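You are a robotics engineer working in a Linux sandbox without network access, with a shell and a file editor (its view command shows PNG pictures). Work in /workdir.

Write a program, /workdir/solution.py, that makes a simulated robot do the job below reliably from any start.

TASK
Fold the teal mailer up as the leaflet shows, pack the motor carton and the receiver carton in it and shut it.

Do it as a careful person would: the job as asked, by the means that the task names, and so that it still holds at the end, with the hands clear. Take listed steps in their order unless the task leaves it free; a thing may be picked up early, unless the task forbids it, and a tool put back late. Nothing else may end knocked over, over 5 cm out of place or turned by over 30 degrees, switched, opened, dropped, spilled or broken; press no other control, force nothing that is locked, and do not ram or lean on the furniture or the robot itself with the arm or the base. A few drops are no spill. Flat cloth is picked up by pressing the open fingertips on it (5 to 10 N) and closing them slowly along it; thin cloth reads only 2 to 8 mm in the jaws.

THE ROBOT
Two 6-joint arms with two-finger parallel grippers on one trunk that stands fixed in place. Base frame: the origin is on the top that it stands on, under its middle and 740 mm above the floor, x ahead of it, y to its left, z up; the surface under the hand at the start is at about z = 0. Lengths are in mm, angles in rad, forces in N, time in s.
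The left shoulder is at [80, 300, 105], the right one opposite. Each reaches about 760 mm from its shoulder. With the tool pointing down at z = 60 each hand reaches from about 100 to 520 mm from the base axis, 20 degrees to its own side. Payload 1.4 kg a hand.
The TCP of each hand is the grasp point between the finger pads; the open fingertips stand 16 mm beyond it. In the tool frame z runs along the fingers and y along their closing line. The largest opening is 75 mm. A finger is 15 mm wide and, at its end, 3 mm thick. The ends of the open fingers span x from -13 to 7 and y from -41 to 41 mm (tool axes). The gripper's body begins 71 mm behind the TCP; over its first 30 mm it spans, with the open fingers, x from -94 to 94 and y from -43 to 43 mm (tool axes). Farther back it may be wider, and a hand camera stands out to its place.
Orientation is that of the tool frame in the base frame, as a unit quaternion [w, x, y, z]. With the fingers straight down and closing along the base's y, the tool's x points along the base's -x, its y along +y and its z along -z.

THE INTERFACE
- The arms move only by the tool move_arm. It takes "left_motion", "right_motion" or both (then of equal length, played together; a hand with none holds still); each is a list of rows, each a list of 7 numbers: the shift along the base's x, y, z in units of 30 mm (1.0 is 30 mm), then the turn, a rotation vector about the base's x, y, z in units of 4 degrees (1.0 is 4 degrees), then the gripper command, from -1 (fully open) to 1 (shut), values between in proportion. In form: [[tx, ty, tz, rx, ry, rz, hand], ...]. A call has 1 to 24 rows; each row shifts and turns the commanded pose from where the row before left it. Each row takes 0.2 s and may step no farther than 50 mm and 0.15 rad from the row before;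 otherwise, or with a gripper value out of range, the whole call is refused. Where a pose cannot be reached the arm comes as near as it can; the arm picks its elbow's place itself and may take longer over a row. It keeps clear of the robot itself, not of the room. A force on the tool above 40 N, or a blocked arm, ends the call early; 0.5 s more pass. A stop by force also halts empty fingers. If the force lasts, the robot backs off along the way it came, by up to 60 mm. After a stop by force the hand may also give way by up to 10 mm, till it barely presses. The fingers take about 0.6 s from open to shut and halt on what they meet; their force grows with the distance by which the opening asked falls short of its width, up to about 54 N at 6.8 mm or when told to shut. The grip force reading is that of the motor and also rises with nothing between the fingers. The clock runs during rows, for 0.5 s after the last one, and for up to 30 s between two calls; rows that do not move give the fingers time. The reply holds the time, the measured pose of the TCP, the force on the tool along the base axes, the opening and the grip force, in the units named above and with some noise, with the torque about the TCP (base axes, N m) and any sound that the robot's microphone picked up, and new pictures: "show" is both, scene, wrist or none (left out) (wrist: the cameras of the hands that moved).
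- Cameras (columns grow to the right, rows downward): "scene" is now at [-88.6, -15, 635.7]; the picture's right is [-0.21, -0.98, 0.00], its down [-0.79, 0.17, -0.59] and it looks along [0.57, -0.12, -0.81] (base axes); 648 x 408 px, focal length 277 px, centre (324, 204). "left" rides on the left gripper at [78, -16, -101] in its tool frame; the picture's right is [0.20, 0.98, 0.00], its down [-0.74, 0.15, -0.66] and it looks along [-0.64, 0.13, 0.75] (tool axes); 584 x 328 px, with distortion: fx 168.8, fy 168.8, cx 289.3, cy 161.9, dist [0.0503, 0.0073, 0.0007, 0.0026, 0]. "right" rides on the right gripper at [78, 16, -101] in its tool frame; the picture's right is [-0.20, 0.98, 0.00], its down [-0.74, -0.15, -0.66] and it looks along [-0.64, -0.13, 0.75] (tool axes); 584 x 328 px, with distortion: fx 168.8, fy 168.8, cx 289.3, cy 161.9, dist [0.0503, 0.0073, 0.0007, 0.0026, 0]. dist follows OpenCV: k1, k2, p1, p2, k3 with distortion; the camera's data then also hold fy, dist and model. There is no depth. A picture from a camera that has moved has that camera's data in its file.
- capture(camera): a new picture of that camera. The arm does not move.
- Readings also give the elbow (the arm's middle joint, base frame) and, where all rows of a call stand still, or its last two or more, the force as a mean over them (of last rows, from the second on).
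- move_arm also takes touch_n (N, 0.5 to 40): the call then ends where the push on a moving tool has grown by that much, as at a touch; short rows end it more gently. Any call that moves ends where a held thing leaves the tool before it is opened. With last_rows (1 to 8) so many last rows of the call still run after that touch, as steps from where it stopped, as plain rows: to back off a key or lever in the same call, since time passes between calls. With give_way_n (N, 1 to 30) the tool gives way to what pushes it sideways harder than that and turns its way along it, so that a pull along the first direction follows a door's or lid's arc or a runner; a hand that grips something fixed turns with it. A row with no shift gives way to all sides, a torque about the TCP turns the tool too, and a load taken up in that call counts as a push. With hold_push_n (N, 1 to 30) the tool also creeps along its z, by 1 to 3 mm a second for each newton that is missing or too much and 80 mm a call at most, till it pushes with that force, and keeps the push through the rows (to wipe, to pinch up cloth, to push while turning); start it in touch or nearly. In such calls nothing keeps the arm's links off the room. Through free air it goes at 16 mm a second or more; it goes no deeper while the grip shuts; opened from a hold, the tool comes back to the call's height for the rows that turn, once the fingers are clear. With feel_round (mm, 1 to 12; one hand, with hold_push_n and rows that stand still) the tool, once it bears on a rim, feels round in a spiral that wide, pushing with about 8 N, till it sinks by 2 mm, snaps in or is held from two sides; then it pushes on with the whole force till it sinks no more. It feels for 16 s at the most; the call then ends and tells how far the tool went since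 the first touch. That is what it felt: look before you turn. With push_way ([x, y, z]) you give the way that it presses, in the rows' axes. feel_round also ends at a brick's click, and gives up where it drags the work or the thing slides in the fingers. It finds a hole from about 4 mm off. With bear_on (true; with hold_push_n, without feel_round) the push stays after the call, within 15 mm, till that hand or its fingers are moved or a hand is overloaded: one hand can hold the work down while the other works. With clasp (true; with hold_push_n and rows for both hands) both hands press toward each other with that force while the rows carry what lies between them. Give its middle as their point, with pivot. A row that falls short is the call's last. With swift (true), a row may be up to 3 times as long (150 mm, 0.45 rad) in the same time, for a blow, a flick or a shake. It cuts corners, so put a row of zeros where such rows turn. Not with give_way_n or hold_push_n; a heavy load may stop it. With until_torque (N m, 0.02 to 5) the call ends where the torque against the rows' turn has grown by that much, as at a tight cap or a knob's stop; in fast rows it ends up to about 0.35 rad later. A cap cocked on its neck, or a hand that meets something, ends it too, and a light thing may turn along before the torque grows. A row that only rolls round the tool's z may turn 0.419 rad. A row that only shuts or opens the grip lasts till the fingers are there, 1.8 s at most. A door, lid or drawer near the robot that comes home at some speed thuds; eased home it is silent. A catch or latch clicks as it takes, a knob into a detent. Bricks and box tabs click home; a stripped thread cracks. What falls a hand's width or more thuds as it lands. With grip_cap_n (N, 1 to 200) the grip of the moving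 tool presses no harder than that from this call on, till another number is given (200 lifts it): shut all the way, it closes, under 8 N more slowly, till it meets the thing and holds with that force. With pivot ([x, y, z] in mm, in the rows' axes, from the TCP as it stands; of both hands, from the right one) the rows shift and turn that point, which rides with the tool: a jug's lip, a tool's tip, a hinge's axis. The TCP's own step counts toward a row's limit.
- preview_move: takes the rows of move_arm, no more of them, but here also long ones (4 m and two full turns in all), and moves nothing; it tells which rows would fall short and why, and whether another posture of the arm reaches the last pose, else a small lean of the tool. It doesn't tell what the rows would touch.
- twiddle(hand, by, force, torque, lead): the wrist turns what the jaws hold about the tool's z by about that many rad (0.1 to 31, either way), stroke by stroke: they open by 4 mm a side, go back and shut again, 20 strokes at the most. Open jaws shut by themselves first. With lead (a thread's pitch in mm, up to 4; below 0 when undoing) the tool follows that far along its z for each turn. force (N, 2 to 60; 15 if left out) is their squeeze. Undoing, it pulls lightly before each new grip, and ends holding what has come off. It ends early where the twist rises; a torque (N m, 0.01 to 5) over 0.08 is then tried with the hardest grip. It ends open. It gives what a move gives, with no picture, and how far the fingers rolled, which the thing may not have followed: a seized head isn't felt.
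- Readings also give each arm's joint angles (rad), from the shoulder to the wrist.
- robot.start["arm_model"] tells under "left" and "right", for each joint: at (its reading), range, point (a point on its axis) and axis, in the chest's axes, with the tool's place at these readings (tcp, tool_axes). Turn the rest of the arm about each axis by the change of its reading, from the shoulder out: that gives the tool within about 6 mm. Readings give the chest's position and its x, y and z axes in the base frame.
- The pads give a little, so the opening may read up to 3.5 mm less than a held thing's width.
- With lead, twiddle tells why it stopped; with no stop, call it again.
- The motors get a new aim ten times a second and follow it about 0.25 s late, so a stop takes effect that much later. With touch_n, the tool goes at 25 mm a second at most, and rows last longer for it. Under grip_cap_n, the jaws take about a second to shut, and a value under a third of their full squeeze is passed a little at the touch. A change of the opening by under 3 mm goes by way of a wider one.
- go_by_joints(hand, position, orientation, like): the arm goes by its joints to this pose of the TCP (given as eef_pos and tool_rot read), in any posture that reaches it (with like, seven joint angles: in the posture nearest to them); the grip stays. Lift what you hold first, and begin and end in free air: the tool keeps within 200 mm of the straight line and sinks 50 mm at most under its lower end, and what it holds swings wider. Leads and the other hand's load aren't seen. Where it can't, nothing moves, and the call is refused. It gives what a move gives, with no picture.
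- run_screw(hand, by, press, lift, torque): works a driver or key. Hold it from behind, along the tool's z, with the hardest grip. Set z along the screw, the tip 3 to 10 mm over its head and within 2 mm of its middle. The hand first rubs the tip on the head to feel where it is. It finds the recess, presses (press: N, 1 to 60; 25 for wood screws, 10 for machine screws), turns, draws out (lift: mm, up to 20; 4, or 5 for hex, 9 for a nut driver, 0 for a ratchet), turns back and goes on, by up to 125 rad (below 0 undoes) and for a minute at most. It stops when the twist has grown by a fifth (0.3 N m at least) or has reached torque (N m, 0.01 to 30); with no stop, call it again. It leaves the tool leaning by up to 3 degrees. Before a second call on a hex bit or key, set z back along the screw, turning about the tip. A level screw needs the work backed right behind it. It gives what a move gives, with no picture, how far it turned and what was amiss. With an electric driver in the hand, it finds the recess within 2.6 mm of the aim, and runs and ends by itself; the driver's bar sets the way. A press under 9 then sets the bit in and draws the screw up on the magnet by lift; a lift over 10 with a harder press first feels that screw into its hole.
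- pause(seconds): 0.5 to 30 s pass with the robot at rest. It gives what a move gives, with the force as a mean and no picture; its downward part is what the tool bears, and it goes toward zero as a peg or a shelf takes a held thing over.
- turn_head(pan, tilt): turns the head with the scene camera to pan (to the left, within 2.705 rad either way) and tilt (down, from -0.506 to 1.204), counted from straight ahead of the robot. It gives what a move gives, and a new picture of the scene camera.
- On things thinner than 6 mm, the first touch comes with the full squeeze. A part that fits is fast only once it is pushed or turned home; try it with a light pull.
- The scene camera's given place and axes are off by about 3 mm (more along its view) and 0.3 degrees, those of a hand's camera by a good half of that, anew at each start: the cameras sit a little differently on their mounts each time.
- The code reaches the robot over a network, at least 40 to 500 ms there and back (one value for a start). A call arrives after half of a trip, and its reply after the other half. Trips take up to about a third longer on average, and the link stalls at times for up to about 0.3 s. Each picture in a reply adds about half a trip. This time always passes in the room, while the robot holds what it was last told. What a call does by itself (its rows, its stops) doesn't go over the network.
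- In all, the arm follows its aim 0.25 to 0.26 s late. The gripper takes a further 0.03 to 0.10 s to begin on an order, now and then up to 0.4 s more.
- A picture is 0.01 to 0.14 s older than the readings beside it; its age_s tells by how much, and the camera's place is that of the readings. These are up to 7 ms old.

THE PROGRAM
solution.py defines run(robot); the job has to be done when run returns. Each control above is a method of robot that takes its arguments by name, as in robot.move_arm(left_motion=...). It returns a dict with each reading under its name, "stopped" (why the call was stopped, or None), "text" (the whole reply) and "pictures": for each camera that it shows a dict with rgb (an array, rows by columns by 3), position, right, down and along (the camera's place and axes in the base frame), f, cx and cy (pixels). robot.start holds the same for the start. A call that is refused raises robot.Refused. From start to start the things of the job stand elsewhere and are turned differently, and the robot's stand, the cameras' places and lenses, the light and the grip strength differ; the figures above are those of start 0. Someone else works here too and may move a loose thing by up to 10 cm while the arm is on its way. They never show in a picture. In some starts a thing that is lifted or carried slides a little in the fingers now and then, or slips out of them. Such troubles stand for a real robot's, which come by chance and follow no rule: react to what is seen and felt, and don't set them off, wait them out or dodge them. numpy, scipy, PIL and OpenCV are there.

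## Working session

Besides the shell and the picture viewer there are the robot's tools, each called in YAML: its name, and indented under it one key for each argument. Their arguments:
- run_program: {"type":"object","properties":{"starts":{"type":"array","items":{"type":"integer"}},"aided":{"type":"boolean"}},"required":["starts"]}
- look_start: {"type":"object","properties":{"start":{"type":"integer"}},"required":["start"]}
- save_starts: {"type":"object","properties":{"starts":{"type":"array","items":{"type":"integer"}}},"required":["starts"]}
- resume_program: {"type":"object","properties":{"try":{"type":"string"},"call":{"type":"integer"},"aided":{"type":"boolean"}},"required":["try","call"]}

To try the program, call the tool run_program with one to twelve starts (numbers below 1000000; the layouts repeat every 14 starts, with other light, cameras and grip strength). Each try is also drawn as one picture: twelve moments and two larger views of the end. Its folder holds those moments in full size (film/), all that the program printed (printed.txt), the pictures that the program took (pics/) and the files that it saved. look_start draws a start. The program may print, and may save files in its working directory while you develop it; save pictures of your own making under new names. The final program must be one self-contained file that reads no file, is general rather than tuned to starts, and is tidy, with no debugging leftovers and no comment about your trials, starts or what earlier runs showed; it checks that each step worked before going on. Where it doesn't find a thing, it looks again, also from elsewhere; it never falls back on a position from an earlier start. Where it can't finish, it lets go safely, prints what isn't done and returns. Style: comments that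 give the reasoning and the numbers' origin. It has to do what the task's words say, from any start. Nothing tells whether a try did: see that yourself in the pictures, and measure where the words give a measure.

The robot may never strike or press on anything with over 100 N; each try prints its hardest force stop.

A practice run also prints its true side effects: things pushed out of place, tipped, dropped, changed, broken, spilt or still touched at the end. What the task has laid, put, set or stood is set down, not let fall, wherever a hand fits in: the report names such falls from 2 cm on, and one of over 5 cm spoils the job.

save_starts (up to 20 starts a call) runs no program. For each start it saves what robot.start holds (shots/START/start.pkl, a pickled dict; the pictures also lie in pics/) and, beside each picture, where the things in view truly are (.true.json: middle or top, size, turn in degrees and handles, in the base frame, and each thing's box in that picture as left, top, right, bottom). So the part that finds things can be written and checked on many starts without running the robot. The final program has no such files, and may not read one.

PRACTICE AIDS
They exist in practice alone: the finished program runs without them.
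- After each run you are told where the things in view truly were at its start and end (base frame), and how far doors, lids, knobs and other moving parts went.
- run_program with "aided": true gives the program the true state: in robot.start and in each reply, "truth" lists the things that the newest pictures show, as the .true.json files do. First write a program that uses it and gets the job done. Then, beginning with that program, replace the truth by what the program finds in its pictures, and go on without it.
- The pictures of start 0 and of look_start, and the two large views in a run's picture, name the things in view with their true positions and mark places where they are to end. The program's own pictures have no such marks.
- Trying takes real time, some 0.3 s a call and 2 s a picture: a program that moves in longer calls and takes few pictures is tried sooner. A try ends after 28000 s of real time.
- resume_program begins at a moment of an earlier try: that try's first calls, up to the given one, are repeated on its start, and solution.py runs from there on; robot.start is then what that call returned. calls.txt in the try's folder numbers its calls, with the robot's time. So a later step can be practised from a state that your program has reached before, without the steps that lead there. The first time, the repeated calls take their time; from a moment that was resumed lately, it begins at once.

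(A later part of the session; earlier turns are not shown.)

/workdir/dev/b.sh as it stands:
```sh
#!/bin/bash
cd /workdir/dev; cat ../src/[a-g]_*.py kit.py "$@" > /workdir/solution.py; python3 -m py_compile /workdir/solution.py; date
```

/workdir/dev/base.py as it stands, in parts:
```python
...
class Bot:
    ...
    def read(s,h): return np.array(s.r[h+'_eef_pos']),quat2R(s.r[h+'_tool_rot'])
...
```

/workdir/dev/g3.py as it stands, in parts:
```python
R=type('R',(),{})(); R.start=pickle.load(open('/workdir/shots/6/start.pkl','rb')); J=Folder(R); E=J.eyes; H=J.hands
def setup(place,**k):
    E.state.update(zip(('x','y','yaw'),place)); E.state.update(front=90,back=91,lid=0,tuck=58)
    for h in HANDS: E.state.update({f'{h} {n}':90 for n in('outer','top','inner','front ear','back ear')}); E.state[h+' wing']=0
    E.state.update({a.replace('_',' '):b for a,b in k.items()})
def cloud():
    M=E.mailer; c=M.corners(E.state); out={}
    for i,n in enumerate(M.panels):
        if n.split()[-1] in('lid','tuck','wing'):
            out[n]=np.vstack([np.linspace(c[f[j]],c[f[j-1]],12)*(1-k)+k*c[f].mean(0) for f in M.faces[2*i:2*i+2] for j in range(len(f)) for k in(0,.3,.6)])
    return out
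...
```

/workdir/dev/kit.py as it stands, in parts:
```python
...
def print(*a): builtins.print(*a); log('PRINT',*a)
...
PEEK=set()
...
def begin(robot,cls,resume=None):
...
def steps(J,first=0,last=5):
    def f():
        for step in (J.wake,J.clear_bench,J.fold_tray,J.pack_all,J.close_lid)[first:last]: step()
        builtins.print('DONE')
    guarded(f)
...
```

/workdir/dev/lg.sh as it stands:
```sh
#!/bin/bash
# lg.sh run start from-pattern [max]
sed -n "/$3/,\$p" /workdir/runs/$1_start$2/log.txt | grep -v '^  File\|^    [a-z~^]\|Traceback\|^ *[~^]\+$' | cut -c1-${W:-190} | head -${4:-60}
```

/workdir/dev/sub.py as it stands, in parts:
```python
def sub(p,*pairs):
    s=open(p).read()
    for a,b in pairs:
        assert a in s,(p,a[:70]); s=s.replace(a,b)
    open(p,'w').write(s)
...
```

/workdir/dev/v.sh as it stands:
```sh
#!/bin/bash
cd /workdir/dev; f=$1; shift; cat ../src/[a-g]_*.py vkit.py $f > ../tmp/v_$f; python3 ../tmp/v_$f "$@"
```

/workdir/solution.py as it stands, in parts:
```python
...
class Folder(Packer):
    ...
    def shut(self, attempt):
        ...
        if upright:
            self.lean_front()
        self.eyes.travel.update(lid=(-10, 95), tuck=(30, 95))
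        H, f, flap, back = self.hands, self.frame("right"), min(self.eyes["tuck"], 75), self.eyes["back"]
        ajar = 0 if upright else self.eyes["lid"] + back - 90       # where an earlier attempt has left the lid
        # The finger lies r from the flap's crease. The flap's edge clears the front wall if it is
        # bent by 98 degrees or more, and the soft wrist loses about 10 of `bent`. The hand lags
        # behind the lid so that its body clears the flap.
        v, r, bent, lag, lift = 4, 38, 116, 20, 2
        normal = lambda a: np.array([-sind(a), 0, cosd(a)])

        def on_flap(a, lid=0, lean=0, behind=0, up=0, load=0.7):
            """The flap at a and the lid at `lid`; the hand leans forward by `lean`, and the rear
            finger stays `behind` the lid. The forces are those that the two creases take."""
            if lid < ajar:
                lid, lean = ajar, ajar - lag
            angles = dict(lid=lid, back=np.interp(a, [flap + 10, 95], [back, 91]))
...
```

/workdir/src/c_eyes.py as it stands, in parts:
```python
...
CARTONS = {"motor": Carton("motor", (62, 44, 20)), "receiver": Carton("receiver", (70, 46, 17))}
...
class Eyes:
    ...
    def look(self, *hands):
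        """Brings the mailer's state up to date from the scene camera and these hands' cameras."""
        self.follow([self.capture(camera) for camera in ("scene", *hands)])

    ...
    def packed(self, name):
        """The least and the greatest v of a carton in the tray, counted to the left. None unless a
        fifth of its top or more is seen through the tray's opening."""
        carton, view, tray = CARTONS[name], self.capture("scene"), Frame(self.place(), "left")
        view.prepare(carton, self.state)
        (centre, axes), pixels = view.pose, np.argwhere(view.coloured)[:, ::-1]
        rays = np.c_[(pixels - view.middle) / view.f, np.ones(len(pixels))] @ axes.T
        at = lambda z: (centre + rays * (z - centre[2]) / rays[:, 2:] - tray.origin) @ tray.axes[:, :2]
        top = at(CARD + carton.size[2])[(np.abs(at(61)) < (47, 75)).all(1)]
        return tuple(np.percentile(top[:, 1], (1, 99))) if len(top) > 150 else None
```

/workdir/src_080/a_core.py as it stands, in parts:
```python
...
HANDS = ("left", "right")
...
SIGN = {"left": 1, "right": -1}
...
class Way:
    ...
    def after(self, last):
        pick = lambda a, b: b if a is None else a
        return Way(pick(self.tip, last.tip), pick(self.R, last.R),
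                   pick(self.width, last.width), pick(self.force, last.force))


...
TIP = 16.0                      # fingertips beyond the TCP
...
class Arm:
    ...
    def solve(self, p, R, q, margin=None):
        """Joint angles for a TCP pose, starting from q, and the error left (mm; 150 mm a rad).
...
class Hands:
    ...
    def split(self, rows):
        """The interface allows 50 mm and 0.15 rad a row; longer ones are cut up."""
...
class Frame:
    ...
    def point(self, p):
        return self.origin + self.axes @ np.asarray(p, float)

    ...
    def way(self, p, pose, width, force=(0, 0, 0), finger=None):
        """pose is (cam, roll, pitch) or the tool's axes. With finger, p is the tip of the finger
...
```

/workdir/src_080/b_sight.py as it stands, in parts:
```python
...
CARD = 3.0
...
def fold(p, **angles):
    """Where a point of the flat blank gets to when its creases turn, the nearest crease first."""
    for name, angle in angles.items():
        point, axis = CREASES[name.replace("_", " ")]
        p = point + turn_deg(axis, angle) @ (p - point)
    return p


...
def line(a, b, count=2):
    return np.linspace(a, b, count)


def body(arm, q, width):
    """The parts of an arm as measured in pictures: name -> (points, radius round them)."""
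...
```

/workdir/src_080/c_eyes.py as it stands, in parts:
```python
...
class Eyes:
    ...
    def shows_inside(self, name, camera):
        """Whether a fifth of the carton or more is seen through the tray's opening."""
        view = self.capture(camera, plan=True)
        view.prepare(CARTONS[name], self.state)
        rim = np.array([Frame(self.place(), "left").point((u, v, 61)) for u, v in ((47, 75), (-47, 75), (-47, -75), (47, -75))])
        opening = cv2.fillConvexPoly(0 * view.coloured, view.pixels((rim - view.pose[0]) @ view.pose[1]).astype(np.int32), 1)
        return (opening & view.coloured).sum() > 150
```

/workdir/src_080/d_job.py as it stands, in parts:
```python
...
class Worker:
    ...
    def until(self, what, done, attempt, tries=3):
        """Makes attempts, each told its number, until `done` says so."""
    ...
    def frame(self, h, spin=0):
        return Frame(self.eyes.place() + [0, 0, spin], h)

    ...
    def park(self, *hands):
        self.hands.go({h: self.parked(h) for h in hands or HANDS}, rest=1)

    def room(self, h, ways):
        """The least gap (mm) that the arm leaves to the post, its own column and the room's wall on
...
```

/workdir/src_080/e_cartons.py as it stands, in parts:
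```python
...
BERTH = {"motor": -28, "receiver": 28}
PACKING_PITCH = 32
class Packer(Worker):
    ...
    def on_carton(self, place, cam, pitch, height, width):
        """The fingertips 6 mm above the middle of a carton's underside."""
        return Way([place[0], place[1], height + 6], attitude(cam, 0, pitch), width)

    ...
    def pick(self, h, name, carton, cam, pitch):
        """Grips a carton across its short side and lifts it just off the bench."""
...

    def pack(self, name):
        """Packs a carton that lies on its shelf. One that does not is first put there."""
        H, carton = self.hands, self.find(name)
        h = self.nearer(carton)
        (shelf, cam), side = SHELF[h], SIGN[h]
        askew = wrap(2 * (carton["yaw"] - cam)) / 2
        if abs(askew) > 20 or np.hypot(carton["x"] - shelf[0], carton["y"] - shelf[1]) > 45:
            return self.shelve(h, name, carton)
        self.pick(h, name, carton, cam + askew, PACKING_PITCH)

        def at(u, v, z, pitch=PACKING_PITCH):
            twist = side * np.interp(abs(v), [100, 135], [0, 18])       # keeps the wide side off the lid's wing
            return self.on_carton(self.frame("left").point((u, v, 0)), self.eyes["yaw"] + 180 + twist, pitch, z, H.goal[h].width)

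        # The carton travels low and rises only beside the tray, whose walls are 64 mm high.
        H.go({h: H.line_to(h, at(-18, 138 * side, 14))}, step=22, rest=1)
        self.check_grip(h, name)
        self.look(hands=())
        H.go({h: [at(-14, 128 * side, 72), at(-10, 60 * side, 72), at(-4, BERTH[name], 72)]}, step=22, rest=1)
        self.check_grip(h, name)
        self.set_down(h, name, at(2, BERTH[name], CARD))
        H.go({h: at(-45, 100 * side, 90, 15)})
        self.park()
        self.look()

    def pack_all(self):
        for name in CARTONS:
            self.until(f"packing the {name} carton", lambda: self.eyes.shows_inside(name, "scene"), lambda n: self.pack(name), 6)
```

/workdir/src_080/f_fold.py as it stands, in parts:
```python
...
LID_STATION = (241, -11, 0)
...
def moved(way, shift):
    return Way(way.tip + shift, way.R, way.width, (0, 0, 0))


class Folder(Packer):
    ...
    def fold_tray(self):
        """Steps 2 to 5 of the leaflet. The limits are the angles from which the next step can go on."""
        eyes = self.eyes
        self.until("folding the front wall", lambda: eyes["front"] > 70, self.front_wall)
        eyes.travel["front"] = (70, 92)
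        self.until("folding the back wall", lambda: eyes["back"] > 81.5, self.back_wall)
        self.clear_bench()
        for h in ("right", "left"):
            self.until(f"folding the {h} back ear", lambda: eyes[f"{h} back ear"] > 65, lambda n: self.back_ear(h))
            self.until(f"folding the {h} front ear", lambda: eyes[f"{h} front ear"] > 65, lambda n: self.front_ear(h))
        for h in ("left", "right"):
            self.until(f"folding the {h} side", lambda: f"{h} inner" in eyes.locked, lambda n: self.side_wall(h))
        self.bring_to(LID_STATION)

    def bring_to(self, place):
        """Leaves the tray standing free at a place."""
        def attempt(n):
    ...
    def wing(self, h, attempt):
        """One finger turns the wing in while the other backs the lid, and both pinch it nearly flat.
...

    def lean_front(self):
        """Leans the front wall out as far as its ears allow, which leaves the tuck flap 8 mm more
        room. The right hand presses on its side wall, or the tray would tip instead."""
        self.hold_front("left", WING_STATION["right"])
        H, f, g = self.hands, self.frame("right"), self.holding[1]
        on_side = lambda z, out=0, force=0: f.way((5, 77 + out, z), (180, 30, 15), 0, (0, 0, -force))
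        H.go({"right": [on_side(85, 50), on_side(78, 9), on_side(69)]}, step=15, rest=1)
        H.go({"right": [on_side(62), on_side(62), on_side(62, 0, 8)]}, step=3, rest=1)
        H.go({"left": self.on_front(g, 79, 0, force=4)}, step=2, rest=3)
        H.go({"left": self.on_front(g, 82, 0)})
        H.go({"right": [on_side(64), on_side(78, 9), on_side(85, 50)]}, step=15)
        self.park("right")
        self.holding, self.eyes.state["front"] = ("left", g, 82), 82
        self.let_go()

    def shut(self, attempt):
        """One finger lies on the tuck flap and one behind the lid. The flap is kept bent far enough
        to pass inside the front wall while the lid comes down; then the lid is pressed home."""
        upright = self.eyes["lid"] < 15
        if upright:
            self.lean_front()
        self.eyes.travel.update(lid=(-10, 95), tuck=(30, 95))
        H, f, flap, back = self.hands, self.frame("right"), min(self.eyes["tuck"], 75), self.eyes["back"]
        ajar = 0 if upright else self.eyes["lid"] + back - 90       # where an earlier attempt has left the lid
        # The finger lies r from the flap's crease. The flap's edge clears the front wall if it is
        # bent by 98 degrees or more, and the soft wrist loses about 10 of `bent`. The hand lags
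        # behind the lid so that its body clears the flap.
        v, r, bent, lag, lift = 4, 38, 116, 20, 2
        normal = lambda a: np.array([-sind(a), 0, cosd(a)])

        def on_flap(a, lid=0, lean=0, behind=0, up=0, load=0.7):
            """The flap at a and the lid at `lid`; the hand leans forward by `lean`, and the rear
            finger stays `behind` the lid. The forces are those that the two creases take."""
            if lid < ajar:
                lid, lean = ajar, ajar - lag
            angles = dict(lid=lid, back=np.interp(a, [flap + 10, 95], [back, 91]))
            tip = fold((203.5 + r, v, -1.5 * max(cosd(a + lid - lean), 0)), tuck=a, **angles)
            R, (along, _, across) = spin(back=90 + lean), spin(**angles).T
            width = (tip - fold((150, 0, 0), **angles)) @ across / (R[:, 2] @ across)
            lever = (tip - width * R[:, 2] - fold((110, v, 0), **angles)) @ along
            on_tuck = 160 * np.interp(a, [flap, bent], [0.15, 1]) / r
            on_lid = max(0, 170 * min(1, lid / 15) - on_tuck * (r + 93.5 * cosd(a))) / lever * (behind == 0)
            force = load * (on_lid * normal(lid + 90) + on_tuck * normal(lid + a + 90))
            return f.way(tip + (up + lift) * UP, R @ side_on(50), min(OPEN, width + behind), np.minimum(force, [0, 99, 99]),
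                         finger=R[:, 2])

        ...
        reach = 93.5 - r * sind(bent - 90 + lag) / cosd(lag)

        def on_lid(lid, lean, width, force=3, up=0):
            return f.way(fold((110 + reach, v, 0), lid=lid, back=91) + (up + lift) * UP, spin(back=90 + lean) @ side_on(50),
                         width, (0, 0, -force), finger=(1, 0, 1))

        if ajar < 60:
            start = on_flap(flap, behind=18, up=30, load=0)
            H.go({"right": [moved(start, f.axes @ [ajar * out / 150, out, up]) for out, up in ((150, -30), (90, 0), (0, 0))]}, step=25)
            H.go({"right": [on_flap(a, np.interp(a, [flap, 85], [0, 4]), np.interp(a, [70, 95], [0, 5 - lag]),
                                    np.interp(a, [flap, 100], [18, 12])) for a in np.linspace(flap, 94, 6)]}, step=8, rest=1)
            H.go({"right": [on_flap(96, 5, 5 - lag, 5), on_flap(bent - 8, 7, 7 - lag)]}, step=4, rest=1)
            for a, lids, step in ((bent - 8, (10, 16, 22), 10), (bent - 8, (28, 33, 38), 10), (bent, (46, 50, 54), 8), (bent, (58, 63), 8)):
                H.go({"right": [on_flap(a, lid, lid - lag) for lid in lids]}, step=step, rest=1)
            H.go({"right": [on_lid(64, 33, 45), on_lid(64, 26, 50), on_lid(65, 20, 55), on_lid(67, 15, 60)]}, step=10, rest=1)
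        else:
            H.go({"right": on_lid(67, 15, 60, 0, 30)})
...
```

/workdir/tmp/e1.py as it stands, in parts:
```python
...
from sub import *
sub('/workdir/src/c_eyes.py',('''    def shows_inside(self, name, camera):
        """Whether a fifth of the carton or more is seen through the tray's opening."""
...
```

```bash
cd /workdir; cat > tmp/e2.py <<'E'
import sys; sys.path.insert(0,'/workdir/dev')
from sub import *
sub('/workdir/src/c_eyes.py',('''        """The least and the greatest v of a carton in the tray, counted to the left. None unless a
        fifth of its top or more is seen through the tray's opening."""
''','''        """How far a carton in the tray lies to the left of the middle. None unless a fifth of its
        top or more is seen through the tray's opening."""
'''),('''        return tuple(np.percentile(top[:, 1], (1, 99))) if len(top) > 150 else None
''','''        return np.percentile(top[:, 1], (2, 98)).mean() if len(top) > 150 else None
'''))
sub('/workdir/src/e_cartons.py',('''    def pack(self, name):
''','''    def over_tray(self, h, u, v, z, pitch=PACKING_PITCH):
        """The hand with a carton's underside at a place in the mailer's frame, v counted to the left."""
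        twist = SIGN[h] * np.interp(abs(v), [100, 135], [0, 18])        # keeps the wide side off the lid's wing
        return self.on_carton(self.frame("left").point((u, v, 0)), self.eyes["yaw"] + 180 + twist, pitch, z, self.hands.goal[h].width)

    def leave_tray(self, h):
        self.hands.go({h: self.over_tray(h, -45, 100 * SIGN[h], 90, 15)})
        self.park()
        self.look()

    def pack(self, name):
'''),('''        def at(u, v, z, pitch=PACKING_PITCH):
            twist = side * np.interp(abs(v), [100, 135], [0, 18])       # keeps the wide side off the lid's wing
            return self.on_carton(self.frame("left").point((u, v, 0)), self.eyes["yaw"] + 180 + twist, pitch, z, H.goal[h].width)

''','''        at = lambda u, v, z: self.over_tray(h, u, v, z)
'''),('''        self.pick(h, name, carton, cam + askew, PACKING_PITCH)

''','''        self.pick(h, name, carton, cam + askew, PACKING_PITCH)
'''),('''        H.go({h: at(-45, 100 * side, 90, 15)})
        self.park()
        self.look()

    def pack_all(self):
        for name in CARTONS:
            self.until(f"packing the {name} carton", lambda: self.eyes.shows_inside(name, "scene"), lambda n: self.pack(name), 6)
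''','''        self.leave_tray(h)

    def draw_in(self, name, v):
        """The shut fingertips press on a packed carton and slide it toward the middle."""
        h = "left" if v > 0 else "right"
        H, f, top, goal = self.hands, self.frame(h), CARD + CARTONS[name].size[2], abs(BERTH[name]) - 3
        at = lambda v, z, force=(0, 0, 0), u=2: f.way((u, v, top + z), (180, 0, PACKING_PITCH), 0, force)
        H.go({h: [self.over_tray(h, -45, 100 * SIGN[h], 90, 15), at(abs(v), 70, u=-14), at(abs(v), 25)]}, step=25)
        H.go({h: [at(abs(v), 6), at(abs(v), 0, (0, 0, -3))]}, step=6, rest=1)
        H.go({h: [at(abs(v) - 2, 0, (0, -1.2, -3)), at(goal, 0, (0, -1.2, -3))]}, step=3, rest=1)
        H.go({h: [at(goal, 0), at(goal, 25), at(goal, 70, u=-14)]}, step=15)
        self.leave_tray(h)

    def pack_all(self):
        """The finger between the cartons pushes the first one outward. The wings come down 68 mm
        from the middle, and a carton may yet slide by 12 mm while the tray is moved."""
        packed = self.eyes.packed
        for name in CARTONS:
            self.until(f"packing the {name} carton", lambda: packed(name) is not None, lambda n: self.pack(name), 6)
        for name in CARTONS:
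            self.until("making room for the wings", lambda: abs(packed(name) or 0) < 34, lambda n: self.draw_in(name, packed(name)))
'''))
sub('/workdir/src/f_fold.py',('''    def lean_front(self):
''','''    def press_side(self, h, force):
        """Holds the tray down by the top of a side wall. Gives the way back."""
        H, f = self.hands, self.frame(h)
        at = lambda z, out=0, force=0: f.way((5, 78 + out, z), (180, 30, 15), 0, (0, 0, -force))
        H.go({h: [at(85, 50), at(78, 9), at(69)]}, step=15, rest=1)
        H.go({h: [at(62), at(62), at(62, 0, force)]}, step=3, rest=1)
        return [at(64), at(78, 9), at(85, 50)]

    def lean_front(self):
'''),('''        H, f, g = self.hands, self.frame("right"), self.holding[1]
        on_side = lambda z, out=0, force=0: f.way((5, 77 + out, z), (180, 30, 15), 0, (0, 0, -force))
        H.go({"right": [on_side(85, 50), on_side(78, 9), on_side(69)]}, step=15, rest=1)
        H.go({"right": [on_side(62), on_side(62), on_side(62, 0, 8)]}, step=3, rest=1)
''','''        H, g, away = self.hands, self.holding[1], self.press_side("right", 8)
'''),('''        H.go({"right": [on_side(64), on_side(78, 9), on_side(85, 50)]}, step=15)
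''','''        H.go({"right": away}, step=15)
'''),('''    def shut(self, attempt):
        """One finger lies on the tuck flap and one behind the lid. The flap is kept bent far enough
        to pass inside the front wall while the lid comes down; then the lid is pressed home."""
        upright = self.eyes["lid"] < 15
        if upright:
            self.lean_front()
        self.eyes.travel.update(lid=(-10, 95), tuck=(30, 95))
        H, f, flap, back = self.hands, self.frame("right"), min(self.eyes["tuck"], 75), self.eyes["back"]
        ajar = 0 if upright else self.eyes["lid"] + back - 90       # where an earlier attempt has left the lid
''','''    def ajar(self):
        """How far the lid has come down from upright."""
        return self.eyes["lid"] + self.eyes["back"] - 90

    def reopen(self, attempt):
        """A lid that has sprung back stays too low for its flap to be bent in past the front wall.
        The side of the shut fingers pushes on the flap's edge and takes the lid back past upright."""
        H, f, start, end = self.hands, self.frame("right"), self.ajar(), -30 - 8 * attempt

        def at(lid, before=0):
            edge = fold((259, 10, CARD / 2), tuck=self.eyes["tuck"], lid=lid, back=90)
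            return f.way(edge + [-4 - before, 0, -14], (90, np.interp(lid, [-30, 45], [8, -20]), 20), 0)

        away = self.press_side("left", 16)
        H.go({"right": [moved(at(start, 22), f.axes @ [0, 90, 30]), at(start, 22)]}, step=25)
        H.go({"right": [at(lid) for lid in np.linspace(start, end, 9)]}, step=8, rest=5)
        H.go({"right": [at(lid) for lid in np.linspace(end, 15, 5)] + [at(15, 25), moved(at(15, 25), f.axes @ [0, 120, 0])]}, step=15)
        H.go({"left": away}, step=15)
        self.park()
        self.look({"lid": 0})

    def shut(self, attempt):
        """One finger lies on the tuck flap and one behind the lid. The flap is kept bent far enough
        to pass inside the front wall while the lid comes down; then the lid is pressed home."""
        self.eyes.travel.update(lid=(-15, 95), tuck=(30, 95))
        H, f, flap, back = self.hands, self.frame("right"), min(self.eyes["tuck"], 75), self.eyes["back"]
        ajar = self.ajar() if attempt else 0        # where an earlier attempt has left the lid
'''),('''            if lid < ajar:
                lid, lean = ajar, ajar - lag
''','''            lid, lean = max(lid, ajar), lean + max(0, ajar - lid)
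'''),('''f.axes @ [ajar * out / 150, out, up])''','''f.axes @ [0, out, up])'''),
('''        eyes = self.eyes
        self.bring_to(LID_STATION)
        self.until("folding the tuck flap", lambda: eyes["tuck"] > 45, self.tuck_flap)
        for h in HANDS:
            self.until(f"folding the {h} wing", lambda: eyes[f"{h} wing"] > 84, lambda n: self.wing(h, n))
        self.until("shutting the lid", lambda: eyes["lid"] + eyes["back"] > 175, self.shut)
''','''        eyes = self.eyes

        def attempt(n):
            if self.ajar() < 60:        # a lid that springs back freely stays at 45 to 50 degrees
                self.until("opening the lid again", lambda: self.ajar() < 12, self.reopen)
                for h in HANDS:
                    self.until(f"folding the {h} wing", lambda: eyes[f"{h} wing"] > 84, lambda n: self.wing(h, n))
                self.lean_front()
            self.shut(n)

        self.bring_to(LID_STATION)
        self.until("folding the tuck flap", lambda: eyes["tuck"] > 45, self.tuck_flap)
        self.until("shutting the lid", lambda: self.ajar() > 85, attempt)
'''))
E
python3 tmp/e2.py; cat > dev/g4.py <<'E'
exec(open('/workdir/dev/g3.py').read().split('for h,place,k in')[0])
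def go(moves,step=35,rest=0,**k):
    for h,w in moves.items():
        w=w if isinstance(w,list) else [w]; out=[]
        for x in w:
            x=x.after(H.goal[h]); H.goal[h]=x; q,m=H.arm[h].solve(x.tip-TIP*x.R[:,2],x.R,H.arm[h].usual); B[h]=body(H.arm[h],q,x.width)
            hh=min(cdist(a,b).min()-ra-rb for a,ra in B['left'].values() for b,rb in B['right'].values()) if len(B)>1 else 0
            C=cloud(); g=min((round(cdist(np.vstack([line(p[i-1],p[i],6) for i in range(len(p))]),c).min()-rr),str(nm),n) for nm,(p,rr) in B[h].items() for n,c in C.items())
            out.append((round(J.room(h,[x])),round(hh),g[0]))
        print(h,out)
B={}; H.go=go; J.look=lambda *a,**k:None
H.joints=lambda h:H.arm[h].usual
for place in ((242,-20,-10),(236,-14,-16),(255,-22,-5)):
    print(place); setup(place,left_wing=93,right_wing=93,lid=46,tuck=68); J.park(); J.reopen(0)
setup(LID_STATION,tuck=0); J.park(); J.draw_in('motor',-44); J.draw_in('receiver',40)
E
dev/v.sh g4.py
```

```text
(242, -20, -10)
left [(28, 0, 147)]
right [(31, 383, 155)]
left [(39, 322, 52), (43, 283, 11), (46, 275, 4)]
left [(47, 276, 5), (47, 276, 5), (47, 276, 5)]
right [(21, 135, 48), (51, 40, 22)]
right [(70, 39, 1), (89, 46, -1), (104, 61, 11), (111, 72, 18), (95, 75, 25), (78, 73, 37), (62, 71, 53), (45, 71, 69), (27, 72, 83)]
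right [(27, 72, 83), (48, 71, 67), (67, 72, 47), (87, 75, 30), (106, 74, 20), (104, 75, 30), (42, 169, 68)]
left [(47, 168, 6), (43, 171, 11), (39, 208, 52)]
left [(28, 269, 147)]
right [(31, 383, 155)]
(236, -14, -16)
left [(28, 383, 141)]
right [(31, 383, 161)]
left [(47, 322, 52), (50, 281, 11), (52, 274, 4)]
left [(54, 274, 5), (54, 274, 5), (54, 274, 5)]
right [(31, 135, 48), (39, 40, 22)]
right [(59, 39, 1), (79, 46, -1), (104, 61, 11), (108, 71, 18), (94, 68, 25), (81, 67, 37), (67, 68, 53), (54, 75, 69), (40, 78, 83)]
right [(40, 78, 83), (56, 74, 67), (72, 67, 47), (88, 68, 30), (103, 71, 20), (101, 69, 30), (42, 169, 68)]
left [(53, 168, 6), (50, 171, 11), (47, 208, 52)]
left [(28, 261, 141)]
right [(31, 383, 161)]
(255, -22, -5)
left [(28, 383, 149)]
right [(31, 383, 150)]
left [(35, 324, 52), (41, 284, 11), (44, 276, 4)]
left [(45, 277, 5), (45, 277, 5), (45, 277, 5)]
right [(16, 135, 48), (69, 40, 22)]
right [(80, 39, 1), (91, 46, -1), (105, 61, 11), (113, 72, 18), (94, 77, 25), (74, 69, 37), (54, 67, 53), (34, 67, 69), (12, 67, 83)]
right [(12, 67, 83), (37, 67, 67), (61, 67, 47), (84, 72, 30), (107, 74, 20), (106, 75, 30), (55, 169, 68)]
left [(45, 168, 6), (41, 171, 11), (35, 208, 52)]
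left [(28, 271, 149)]
right [(31, 383, 150)]
left [(28, 383, 90)]
right [(31, 383, 107)]
right [(88, 212, 20), (61, 164, 16), (67, 148, 1)]
right [(63, 144, 1), (62, 143, 1)]
right [(61, 141, 1), (57, 125, 2)]
right [(57, 125, 2), (62, 131, 1), (56, 146, 16)]
right [(88, 212, 20)]
left [(28, 212, 90)]
right [(31, 383, 107)]
left [(50, 227, 20), (55, 179, 16), (61, 159, 0)]
left [(56, 156, 1), (55, 155, 2)]
left [(55, 153, 1), (54, 141, 2)]
left [(54, 141, 2), (60, 145, 0), (54, 166, 16)]
left [(50, 227, 20)]
left [(28, 383, 90)]
right [(31, 383, 107)]
```

```bash
cd /workdir; sed -i 's/at = lambda v, z, force=(0, 0, 0), u=2: f.way/at = lambda v, z, force=(0, 0, 0), u=-2: f.way/' src/e_cartons.py; cat > dev/r1.py <<'E'
def run(robot):
    J=begin(robot,Folder); PEEK.update(('reopen','shut','press_side','lean_front')); J.bring_to=lambda p:None; steps(J,4)
E
dev/b.sh r1.py; sed -i 's/v, r, bent, lag, lift = 4, 38, 116, 20, 2/v, r, bent, lag, lift = 4, 38, (116 if attempt else 92), 20, 2/; s/    J=begin(robot,Folder); PEEK.update((.reopen.,.shut.,.press_side.,.lean_front.)); J.bring_to=lambda p:None;/    J=begin(robot,Folder); PEEK.update(("reopen","shut","press_side","lean_front")); Folder.bring_to=lambda s,p:None;/' solution.py; tail -3 solution.py; grep -n 'else 92' solution.py
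```

```text
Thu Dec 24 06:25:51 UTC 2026
    return out
def run(robot):
    J=begin(robot,Folder); PEEK.update(("reopen","shut","press_side","lean_front")); Folder.bring_to=lambda s,p:None; steps(J,4)
1665:        v, r, bent, lag, lift = 4, 38, (116 if attempt else 92), 20, 2
```

resume_program:
  try: "073_start119"
  call: 309
  aided: true

```text
start 119: the program ran to its end; ended at 844 s after 141 calls; force stops 0; side effects: none; picture: runs/081_start119/film.png
truly, at the start (base frame, mm): teal mailer middle [168.0, -59.0, 2.0], turned 61.0 degrees; motor carton middle [264.0, -241.0, 10.0], turned -136.0 degrees; teal mailer inside top [164.0, -58.0, 3.0], turned 61.0 degrees; receiver carton middle [101.0, 179.0, 9.0], turned 1.0 degrees; teal mailer right inner wall middle [255.0, 99.0, 2.0], turned to -0.0 degrees (shut 90.0, open 0.0); teal mailer left front ear middle [187.0, -186.0, 2.0], turned to -0.0 degrees (shut 90.0, open 0.0); teal mailer front wall middle [237.0, -98.0, 2.0], turned to 0.0 degrees (shut 90.0, open 0.0); teal mailer right wall top middle [239.0, 70.0, 2.0], turned to -0.0 degrees (shut 90.0, open 0.0); teal mailer right outer wall middle [223.0, 40.0, 2.0], turned to -0.0 degrees (shut 90.0, open 0.0); teal mailer right front ear middle [285.0, -8.0, 2.0], turned to -0.0 degrees (shut 90.0, open 0.0); teal mailer left outer wall middle [113.0, -159.0, 2.0], turned to -0.0 degrees (shut 90.0, open 0.0); teal mailer left wall top middle [96.0, -189.0, 2.0], turned to -0.0 degrees (shut 90.0, open 0.0); new propeller middle [242.0, -585.0, 17.0], turned 90.0 degrees; teal mailer left inner wall middle [80.0, -218.0, 2.0], turned to -0.0 degrees (shut 90.0, open 0.0); propeller block middle [242.0, -585.0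, 9.0], turned 90.0 degrees; teal mailer right back ear middle [148.0, 67.0, 2.0], turned to 0.0 degrees (shut 90.0, open 0.0)
truly, at the end (base frame, mm): teal mailer middle [301.0, -41.0, 2.0], turned -104.0 degrees; motor carton middle [274.0, -78.0, 13.0], turned 166.0 degrees; teal mailer inside top [304.0, -42.0, 3.0], turned -104.0 degrees; receiver carton middle [295.0, -14.0, 12.0], turned -14.0 degrees; teal mailer right wall top middle [281.0, -119.0, 63.0], turned to 84.1 degrees (shut 90.0, open 0.0); teal mailer right outer wall middle [280.0, -122.0, 32.0], turned to 89.5 degrees (shut 90.0, open 0.0); teal mailer right lid wing middle [326.0, -121.0, 113.0], turned to 91.5 degrees (shut 90.0, open 0.0); teal mailer right front ear middle [250.0, -111.0, 33.0], turned to 89.3 degrees (shut 90.0, open 0.0); teal mailer right inner wall middle [282.0, -115.0, 34.0], turned to 95.2 degrees (shut 90.0, open 0.0); teal mailer right back ear middle [311.0, -127.0, 33.0], turned to 89.3 degrees (shut 90.0, open 0.0); teal mailer left front ear middle [290.0, 44.0, 33.0], turned to 89.3 degrees (shut 90.0, open 0.0); teal mailer left wall top middle [320.0, 37.0, 63.0], turned to 88.8 degrees (shut 90.0, open 0.0); teal mailer left outer wall middle [321.0, 40.0, 32.0], turned to 89.5 degrees (shut 90.0, open 0.0); teal mailer left inner wall middle [319.0, 33.0, 33.0], turned to 90.5 degrees (shut 90.0, open 0.0); teal mailer left lid wing middle [361.0, 17.0, 113.0], turned to 92.2 degrees (shut 90.0, open 0.0); teal mailer left back ear middle [351.0, 29.0, 33.0], turned to 89.4 degrees (shut 90.0, open 0.0)
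truly, parts that move: teal mailer right inner wall turns from 90 (shut) to 0 (open) degrees: -0 at the start, -0 to 96.2 on the way, 95.2 at the end; teal mailer left front ear turns from 90 (shut) to 0 (open) degrees: -0 at the start, -0 to 91.2 on the way, 89.3 at the end; teal mailer front wall turns from 90 (shut) to 0 (open) degrees: 0 at the start, 0 to 90.9 on the way, 82.9 at the end; teal mailer right wall top turns from 90 (shut) to 0 (open) degrees: -0 at the start, -0 to 84.1 on the way, 84.1 at the end; teal mailer right outer wall turns from 90 (shut) to 0 (open) degrees: -0 at the start, -0 to 90.4 on the way, 89.5 at the end; teal mailer right front ear turns from 90 (shut) to 0 (open) degrees: -0 at the start, -0 to 89.4 on the way, 89.3 at the end; teal mailer left outer wall turns from 90 (shut) to 0 (open) degrees: -0 at the start, -0 to 90.5 on the way, 89.5 at the end; teal mailer left wall top turns from 90 (shut) to 0 (open) degrees: -0 at the start, -0 to 92.3 on the way, 88.8 at the end
shutting the lid: the front wall is not in the grip
5, attempt)
    ~~~~~~~~~~^^^^^^^^^^^^^^^^^^^^^^^^^^^^^^^^^^^^^^^^^^^^^^^^^^^^^^^
  File "solution.py", line 1782, in new
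    fn(s,*a,**k); return old(s,*a,**k)
                         ~~~^^^^^^^^^^
  File "solution.py", line 889, in until
    raise GiveUp(what)
<run_path>.GiveUp: shutting the lid
```

```bash
cd /workdir; W=175 dev/lg.sh 081 119 '^#' 120 | grep -v '^== '
```

```text
#314 t614 let_go [243. -41.   8.] err [-0.4  0.5 -0.4] tilt 0 back=91(-2) front=91(-1) Linner=97(-7) Lwing=93(-0) Louter=90(+0) Ltop=82(+8) Rinner=96(-6) Router=90(+0) Rtop=83
#320 t627 carry [240. -22. -10.] err [-0.3 -0.9 -0.8] tilt 0 Lfe=89(+1) lid=-1(+5) M(-1,-37,13,2) R(2,24,12,1)
#327 t645 wing [241. -20.  -9.] err [-0.  -0.2 -1.4] tilt 0 tuck=45(+0) M(-0,-36,14,2) R(2,25,12,1)
   peek#329 press_side:1619 [241. -20.  -9.] 0 r [ 1. 82. 70.] F [ 1. -5. -6.] w 0.0 back=91 front=91 Lfe=89 Linner=97 Lwing=92 Louter=90 Ltop=82 Rinner=96 Rwing=92 Router=90 
   peek#331 press_side:1620 [241. -19.  -9.] 0 r [ 0. 83. 63.] F [  1.  -4. -14.] w 0.0  M(-0,-36,13,2) R(2,24,12,1)
   peek#333 lean_front:1628 [241. -19.  -9.] 0 l [-52.  53.  38.] F [ 0.  0. -3.] w 2.5 front=82 M(-0,-36,13,2) R(2,24,12,1)
#341 t666 let_go [242. -19.  -9.] err [-0.9 -0.3 -0.9] tilt 0 front=82(+1) Rfe=89(+1) Rwing=92(+1) M(-1,-37,13,1) R(1,23,12,1)
   peek#344 shut:1693 [242. -19.  -9.] 0 r [ 23.  10. 144.] F [ 1. -1. -3.] w 54.6 lid=7 Rfe=89 tuck=96 M(-1,-37,13,1) R(1,23,12,1)
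   peek#346 shut:1695 [242. -19. -10.] 0 r [ 18.  11. 148.] F [-0. -1. -2.] w 41.9  M(-1,-37,13,2) R(1,24,12,2)
   peek#348 shut:1697 [241. -19. -10.] 0 r [ -2.  11. 141.] F [-0. -2. -4.] w 41.9 lid=21 tuck=92 M(0,-36,13,2) R(2,24,12,2)
   peek#350 shut:1697 [241. -19. -10.] 0 r [-22.  10. 124.] F [ 1. -3. -4.] w 41.9 lid=37 M(0,-36,13,2) R(2,24,12,2)
   peek#352 shut:1697 [243. -19. -10.] 0 r [-38.   9.  98.] F [ 3. -4. -5.] w 42.2 lid=57 M(-1,-37,13,2) R(1,25,12,2)
   peek#354 shut:1697 [247. -18. -10.] 0 r [-45.   9.  86.] F [ 3. -4. -4.] w 41.9 lid=65 tuck=86 M(-1,-37,13,2) R(1,25,12,1)
   peek#356 shut:1698 [246. -19. -10.] 0 r [-56.  13.  83.] F [-0. -2. -4.] w 60.5 lid=72 tuck=58 M(-0,-38,13,2) R(2,25,12,1)
   peek#358 shut:1701 [248. -15. -10.] 0 r [-63.  15.  61.] F [  1.  -5. -15.] w 60.5 lid=86 tuck=23 M(-0,-39,13,2) R(2,24,12,1)
   peek#360 shut:1703 [248. -15. -11.] 0 r [-50.  13.  66.] F [  3.  -5. -16.] w 17.4  M(-2,-37,13,2) R(-1,25,12,1)
#366 t699 shut [245. -15. -12.] err [-0.9 -0.1 -0.4] tilt 0 lid=51(+0) tuck=48(-0) M(-2,-37,13,3) R(-0,25,12,2)
   peek#368 press_side:1619 [245. -15. -12.] 0 l [ 3. 77. 67.] F [-0.  1.  2.] w 0.0 lid=51 tuck=48 M(-2,-37,13,3) R(-0,25,12,2)
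   peek#370 press_side:1620 [245. -16. -12.] 0 l [ 3. 78. 62.] F [ -0.   1. -15.] w 0.0 Linner=88 Ltop=92 M(-2,-37,13,3) R(-0,25,12,2)
   peek#374 reopen:1650 [245. -16. -12.] 0 r [ 69.  15. 185.] F [ 0. -1. -2.] w 0.0 back=86 lid=-25 tuck=57 M(-1,-37,13,3) R(-0,25,12,2)
#380 t729 reopen [245. -16. -12.] err [-0.9  0.2 -0.4] tilt 0 Linner=87(+3) Ltop=92(-2) lid=-5(+3) Rbe=89(+1) M(-1,-37,13,3) R(-0,25,12,2)
#386 t741 carry [244. -21. -10.] err [-0.5 -0.7 -0.9] tilt 0 back=86(-2) front=89(+1) Lbe=89(+1) M(-1,-38,13,3) R(1,25,12,1)
   peek#388 press_side:1619 [244. -21. -10.] 0 r [ 1. 83. 67.] F [ 1. -4. -6.] w 0.0 front=89 Lbe=89 Rbe=89 M(-1,-38,13,3) R(1,25,12,1)
   peek#390 press_side:1620 [244. -21. -10.] 0 r [ 1. 83. 62.] F [  1.  -5. -15.] w 0.0  M(-1,-37,13,3) R(1,25,12,1)
   peek#392 lean_front:1628 [243. -20.  -9.] 1 l [-53.  54.  39.] F [ 0.  0. -4.] w 2.5 front=82 M(-1,-37,14,3) R(0,25,12,2)
#400 t763 let_go [243. -20.  -9.] err [-0.   0.4 -0.8] tilt 0 front=82(+0) M(-1,-38,13,3) R(1,24,12,1)
   peek#403 shut:1693 [243. -20.  -9.] 0 r [ 22.  11. 144.] F [ 1. -1. -2.] w 54.9 lid=24 tuck=77 M(-1,-38,13,3) R(1,24,12,1)
   peek#405 shut:1695 [247. -21.  -8.] 0 r [  6.  11. 135.] F [ 1. -2. -4.] w 41.2 lid=33 tuck=82 M(-3,-37,13,2) R(0,25,12,1)
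   peek#407 shut:1697 [247. -21.  -8.] 0 r [-12.  11. 123.] F [ 2. -2. -3.] w 41.2 lid=44 M(-3,-37,13,2) R(0,25,12,1)
   peek#409 shut:1697 [248. -21.  -8.] 0 r [-26.  11. 107.] F [ 2. -3. -4.] w 41.2 lid=57 M(-3,-37,13,2) R(-1,25,12,1)
   peek#411 shut:1697 [258. -20.  -7.] 0 r [-41.  10.  85.] F [ 4. -4. -5.] w 39.4 lid=73 tuck=74 M(-4,-38,13,2) R(-1,25,12,1)
   peek#413 shut:1697 [263. -18.  -8.] 0 r [-47.  10.  82.] F [ 6. -5. -6.] w 39.4 tuck=71 M(-3,-39,13,3) R(-1,25,12,1)
   peek#415 shut:1698 [263. -20.  -8.] 0 r [-60.  16.  75.] F [ 1. -3. -5.] w 59.8 lid=82 tuck=54 M(-3,-40,13,3) R(-1,25,12,2)
   peek#417 shut:1701 [266. -14.  -8.] 0 r [-66.  15.  62.] F [  1.  -5. -16.] w 59.8 lid=89 tuck=21 M(-4,-39,13,3) R(-1,26,12,2)
   peek#419 shut:1703 [266. -13.  -8.] 0 r [-55.  17.  64.] F [  2.  -4. -15.] w 31.9 back=91 M(-3,-40,13,3) R(-1,25,12,2)
#425 t795 shut [266. -13.  -8.] err [-0.2  0.8 -0.2] tilt 0 front=83(+7) Linner=90(-0) Ltop=89(+1) lid=51(+1) tuck=42(-1) M(-3,-40,13,3) R(-1,26,12,1)
   WRONG front
   peek#427 press_side:1619 [266. -13.  -8.] 0 l [ 5. 78. 67.] F [-0.  1.  1.] w 0.0 lid=51 tuck=42 M(-3,-40,13,3) R(-1,26,12,1)
   peek#429 press_side:1620 [267. -13.  -8.] 0 l [ 4. 80. 61.] F [ -0.   0. -15.] w 0.0  M(-4,-40,13,3) R(-1,25,12,1)
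   peek#433 reopen:1650 [267. -14.  -8.] 0 r [ 76.  13. 186.] F [ 0. -1. -1.] w 0.0 back=83 lid=-22 tuck=51 M(-4,-39,13,3) R(-2,26,12,1)
#439 t825 reopen [267. -14.  -8.] err [ 3.8  0.3 -0.5] tilt 0 front=83(-27) lid=-6(-0) M(-3,-40,13,3) R(-2,26,12,1)
   WRONG front
PRINT shutting the lid: the front wall is not in the grip
  ELBOW 353
  ELBOW 360
  ELBOW 379
  ELBOW 368
#450 t843 look_round [301. -41. -14.] err [-1.1  0.7 -0.5] tilt 0  M(-17,-42,13,0) R(-12,25,12,0)
<run_path>.GiveUp: shutting the lid

END real 462
```

```bash
cd /workdir; for s in 114 120 123; do grep 'peek.* shut' runs/073_start$s/log.txt | sed -E 's/ M\(.*//; s/peek#[0-9]+ shut://' | cut -c1-120; echo; done; grep -h 'peek.*lean_front' runs/073_start1{14,15,17,18,20,21}/log.txt | grep ' r \[' | cut -c1-90
```

```text
   1602 [242.  -8. -10.] 0 r [ 26.   5. 146.] F [ 0. -1. -2.] w 55.4 lid=6 Rfe=89 tuck=94
   1604 [242.  -8. -10.] 0 r [ 19.   4. 139.] F [ 0. -1. -4.] w 40.6 tuck=108
   1606 [242.  -8. -10.] 0 r [  6.   3. 131.] F [-0. -1. -5.] w 40.6 lid=16 tuck=115
   1606 [242.  -8. -10.] 0 r [-11.   3. 117.] F [-0. -0. -3.] w 40.9 lid=32
   1606 [246.  -8. -10.] 0 r [-24.   1.  93.] F [-1.  3. -0.] w 37.0 lid=54 tuck=119
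   1606 [248.  -8. -10.] 0 r [-31.   2.  82.] F [-1.  2. -1.] w 38.9 lid=63 tuck=116
   1607 [248. -12. -10.] 0 r [-39.   2.  83.] F [-2.  0. -2.] w 60.1 tuck=100
   1610 [247. -13. -10.] 0 r [-44.   3.  56.] F [-2.  1. -8.] w 60.1 lid=92 tuck=88
   1612 [245. -13. -10.] 0 r [-36.   3.  59.] F [ -0.  -1. -10.] w 32.7 front=89

   1602 [244. -20.  -9.] 0 r [ 28.   3. 148.] F [ 0.  0. -1.] w 54.4 lid=11 Rfe=89 tuck=87
   1604 [245. -20.  -9.] 0 r [ 17.   2. 141.] F [ 1.  0. -3.] w 40.8 tuck=101
   1606 [245. -20.  -9.] 0 r [  3.   1. 132.] F [-0. -0. -3.] w 40.8 lid=19 tuck=108
   1606 [245. -20.  -9.] 0 r [-14.   1. 118.] F [ 1. -1. -3.] w 40.8 lid=35
   1606 [248. -19.  -9.] 0 r [-28.   0.  93.] F [ 1.  0. -2.] w 39.2 Lfe=89 lid=55
   1606 [250. -19.  -9.] 0 r [-33.  -0.  81.] F [-0.  2. -0.] w 39.2 lid=65
   1607 [251. -22.  -9.] 0 r [-41.   1.  87.] F [-1. -2. -5.] w 59.8 tuck=101
   1610 [250. -22.  -9.] 0 r [-48.   5.  55.] F [-2.  1. -8.] w 60.0 lid=92 Rwing=89 tuck=88
   1612 [247. -22.  -9.] 0 r [-37.   5.  58.] F [  0.  -1. -10.] w 31.8 front=89

   1602 [246. -13.  -9.] 0 r [ 28.   5. 149.] F [ 0. -1. -3.] w 54.6 lid=10 Rfe=89 tuck=87
   1604 [246. -13.  -9.] 0 r [ 17.   4. 140.] F [ 1. -1. -5.] w 40.8 tuck=104
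   1606 [246. -13.  -9.] 0 r [  4.   3. 131.] F [ 0. -1. -4.] w 40.8 lid=18 tuck=112
   1606 [246. -13.  -9.] 0 r [-13.   3. 117.] F [ 1. -2. -4.] w 41.1 lid=33
   1606 [251. -13.  -9.] 0 r [-27.   2.  92.] F [-0.  1. -1.] w 38.2 Lfe=89 lid=56
   1606 [257. -14.  -9.] 0 r [-36.   2.  79.] F [-1.  1. -1.] w 41.3 lid=66 tuck=104
   1607 [254. -15.  -9.] 0 r [-42.   3.  86.] F [-1. -1. -4.] w 59.8 lid=63 tuck=99
   1610 [254. -16.  -9.] 0 r [-51.   5.  55.] F [-1.  0. -9.] w 59.8 lid=92 tuck=88
   1612 [251. -16. -10.] 0 r [-39.   7.  58.] F [  0.  -1. -11.] w 32.0 front=89

   peek#345 lean_front:1556 [242.  -8. -10.] 0 r [ 4. 77. 69.] F [0. 1. 1.] w 0.0 back=91 
   peek#347 lean_front:1557 [243.  -8. -10.] 0 r [ 4. 79. 64.] F [ 0. -1. -9.] w 0.0  M(1,
   peek#323 lean_front:1556 [240. -17. -10.] 1 r [ 4. 77. 69.] F [ 0. -1. -1.] w 0.0 back=
   peek#325 lean_front:1557 [242. -14. -10.] 0 r [ 4. 81. 64.] F [ 0. -1. -8.] w 0.0  M(8,
   peek#335 lean_front:1556 [238. -16.  -9.] 1 r [ 3. 78. 68.] F [ 0. -1. -1.] w 0.0 back=
   peek#337 lean_front:1557 [239. -14.  -9.] 0 r [ 3. 79. 64.] F [  1.  -2. -10.] w 0.0  M
   peek#322 lean_front:1556 [241. -17.  -9.] 1 r [ 4. 78. 69.] F [ 1. -2. -3.] w 0.0 back=
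   peek#324 lean_front:1557 [242. -16.  -9.] 0 r [ 3. 80. 62.] F [  1.  -3. -11.] w 0.0  M
   peek#353 lean_front:1556 [244. -20.  -9.] 1 r [ 5. 75. 71.] F [-1.  3.  5.] w 0.0 back=
   peek#355 lean_front:1557 [244. -20.  -9.] 0 r [ 5. 76. 63.] F [-1.  4. -2.] w 0.0 Rinne
   peek#356 lean_front:1556 [244. -13.  -9.] 1 r [ 4. 76. 68.] F [-0.  2.  3.] w 0.0 back=
   peek#358 lean_front:1557 [245. -11.  -9.] 0 r [ 4. 78. 62.] F [-0.  1. -6.] w 0.0  M(2,
```

```bash
cd /workdir; grep -E 'peek|TEXT|PRINT' runs/073_start119/log.txt | sed -E 's/ M\(.*//' | cut -c1-210 | tail -22; echo; for d in runs/073_*; do echo $d $(grep -m1 'peek.* shut' $d/log.txt | sed -E 's/.* r \[/[/; s/ w .*//'); done; grep -h TEXT runs/073_*/log.txt | sed -E 's/^ *#[0-9]+ //; s/[0-9]+/N/g' | cut -c1-220 | sort | uniq -c | sort -rn
```

```text
  #187 TEXT ['heard: click', 'stopped in row 4 (left hand): the held thing left the tool; the commanded pose is now the measured one']
  #188 TEXT ['stopped in row 3 (left hand): the held thing left the tool; the commanded pose is now the measured one']
  #218 TEXT ['heard: click']
PRINT folding the right wing: the mailer has not come along
   peek#341 lean_front:1556 [245. -20.  -9.] 0 r [ 1. 82. 67.] F [ 1. -4. -5.] w 0.0 back=91 front=90 Lfe=89 Linner=97 Lwing=92 Louter=90 Ltop=82 Rinner=96 Rwing=95 Router=90 Rtop=83
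   peek#343 lean_front:1557 [245. -20.  -9.] 0 r [ 2. 82. 63.] F [  1.  -6. -16.] w 0.0 
   peek#345 lean_front:1558 [245. -19.  -8.] 1 l [-53.  53.  39.] F [ 0.  0. -4.] w 2.5 front=82
   peek#356 shut:1602 [245. -20.  -9.] 0 r [ 26.  10. 146.] F [ 0. -2. -3.] w 54.2 lid=9 Rfe=89 tuck=91
   peek#358 shut:1604 [245. -20.  -9.] 0 r [ 16.   8. 140.] F [ 0. -2. -4.] w 40.6 tuck=103
   peek#360 shut:1606 [245. -20.  -9.] 0 r [ -0.   7. 130.] F [ 1. -2. -5.] w 40.6 lid=23 tuck=107
   peek#362 shut:1606 [245. -20.  -9.] 0 r [-17.   7. 115.] F [ 2. -3. -6.] w 40.9 lid=39
   peek#364 shut:1606 [251. -20.  -8.] 0 r [-32.   6.  90.] F [ 5. -5. -7.] w 38.8 lid=60 tuck=102
   peek#366 shut:1606 [253. -20.  -8.] 0 r [-38.   6.  78.] F [ 6. -5. -5.] w 39.1 lid=70
   peek#368 shut:1607 [250. -21.  -8.] 0 r [-40.   6.  87.] F [ 0. -4. -7.] w 60.5 lid=62 tuck=99
   peek#370 shut:1610 [249. -22.  -8.] 0 r [-47.   8.  56.] F [ -0.  -2. -12.] w 60.5 lid=92 tuck=88
   peek#372 shut:1612 [247. -22.  -8.] 0 r [-37.   9.  59.] F [  1.  -3. -13.] w 31.6 front=89

runs/073_start114 [ 26. 5. 146.] F [ 0. -1. -2.]
runs/073_start115 [ 27. 4. 147.] F [ 1. -0. -2.]
runs/073_start116 [ 27. 7. 147.] F [ 0. -0. -2.]
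runs/073_start117 [ 25. 6. 146.] F [ 1. 0. -0.]
runs/073_start118 [ 26. 8. 145.] F [ 0. -1. -2.]
runs/073_start119 [ 26. 10. 146.] F [ 0. -2. -3.]
runs/073_start120 [ 28. 3. 148.] F [ 0. 0. -1.]
runs/073_start121 [ 30. 5. 148.] F [ 0. -1. -2.]
runs/073_start122 [ 27. 8. 145.] F [ 0. -2. -4.]
runs/073_start123 [ 28. 5. 149.] F [ 0. -1. -3.]
runs/073_start124
runs/073_start125 [ 25. 6. 145.] F [ 0. -0. -2.]
     19 TEXT ['heard: click']
      8 TEXT ['stopped in row N (right hand): the held thing left the tool; the commanded pose is now the measured one']
      6 TEXT ['stopped in row N (left hand): the held thing left the tool; the commanded pose is now the measured one']
      4 TEXT ['heard: click', 'stopped in row N (left hand): the held thing left the tool; the commanded pose is now the measured one']
```

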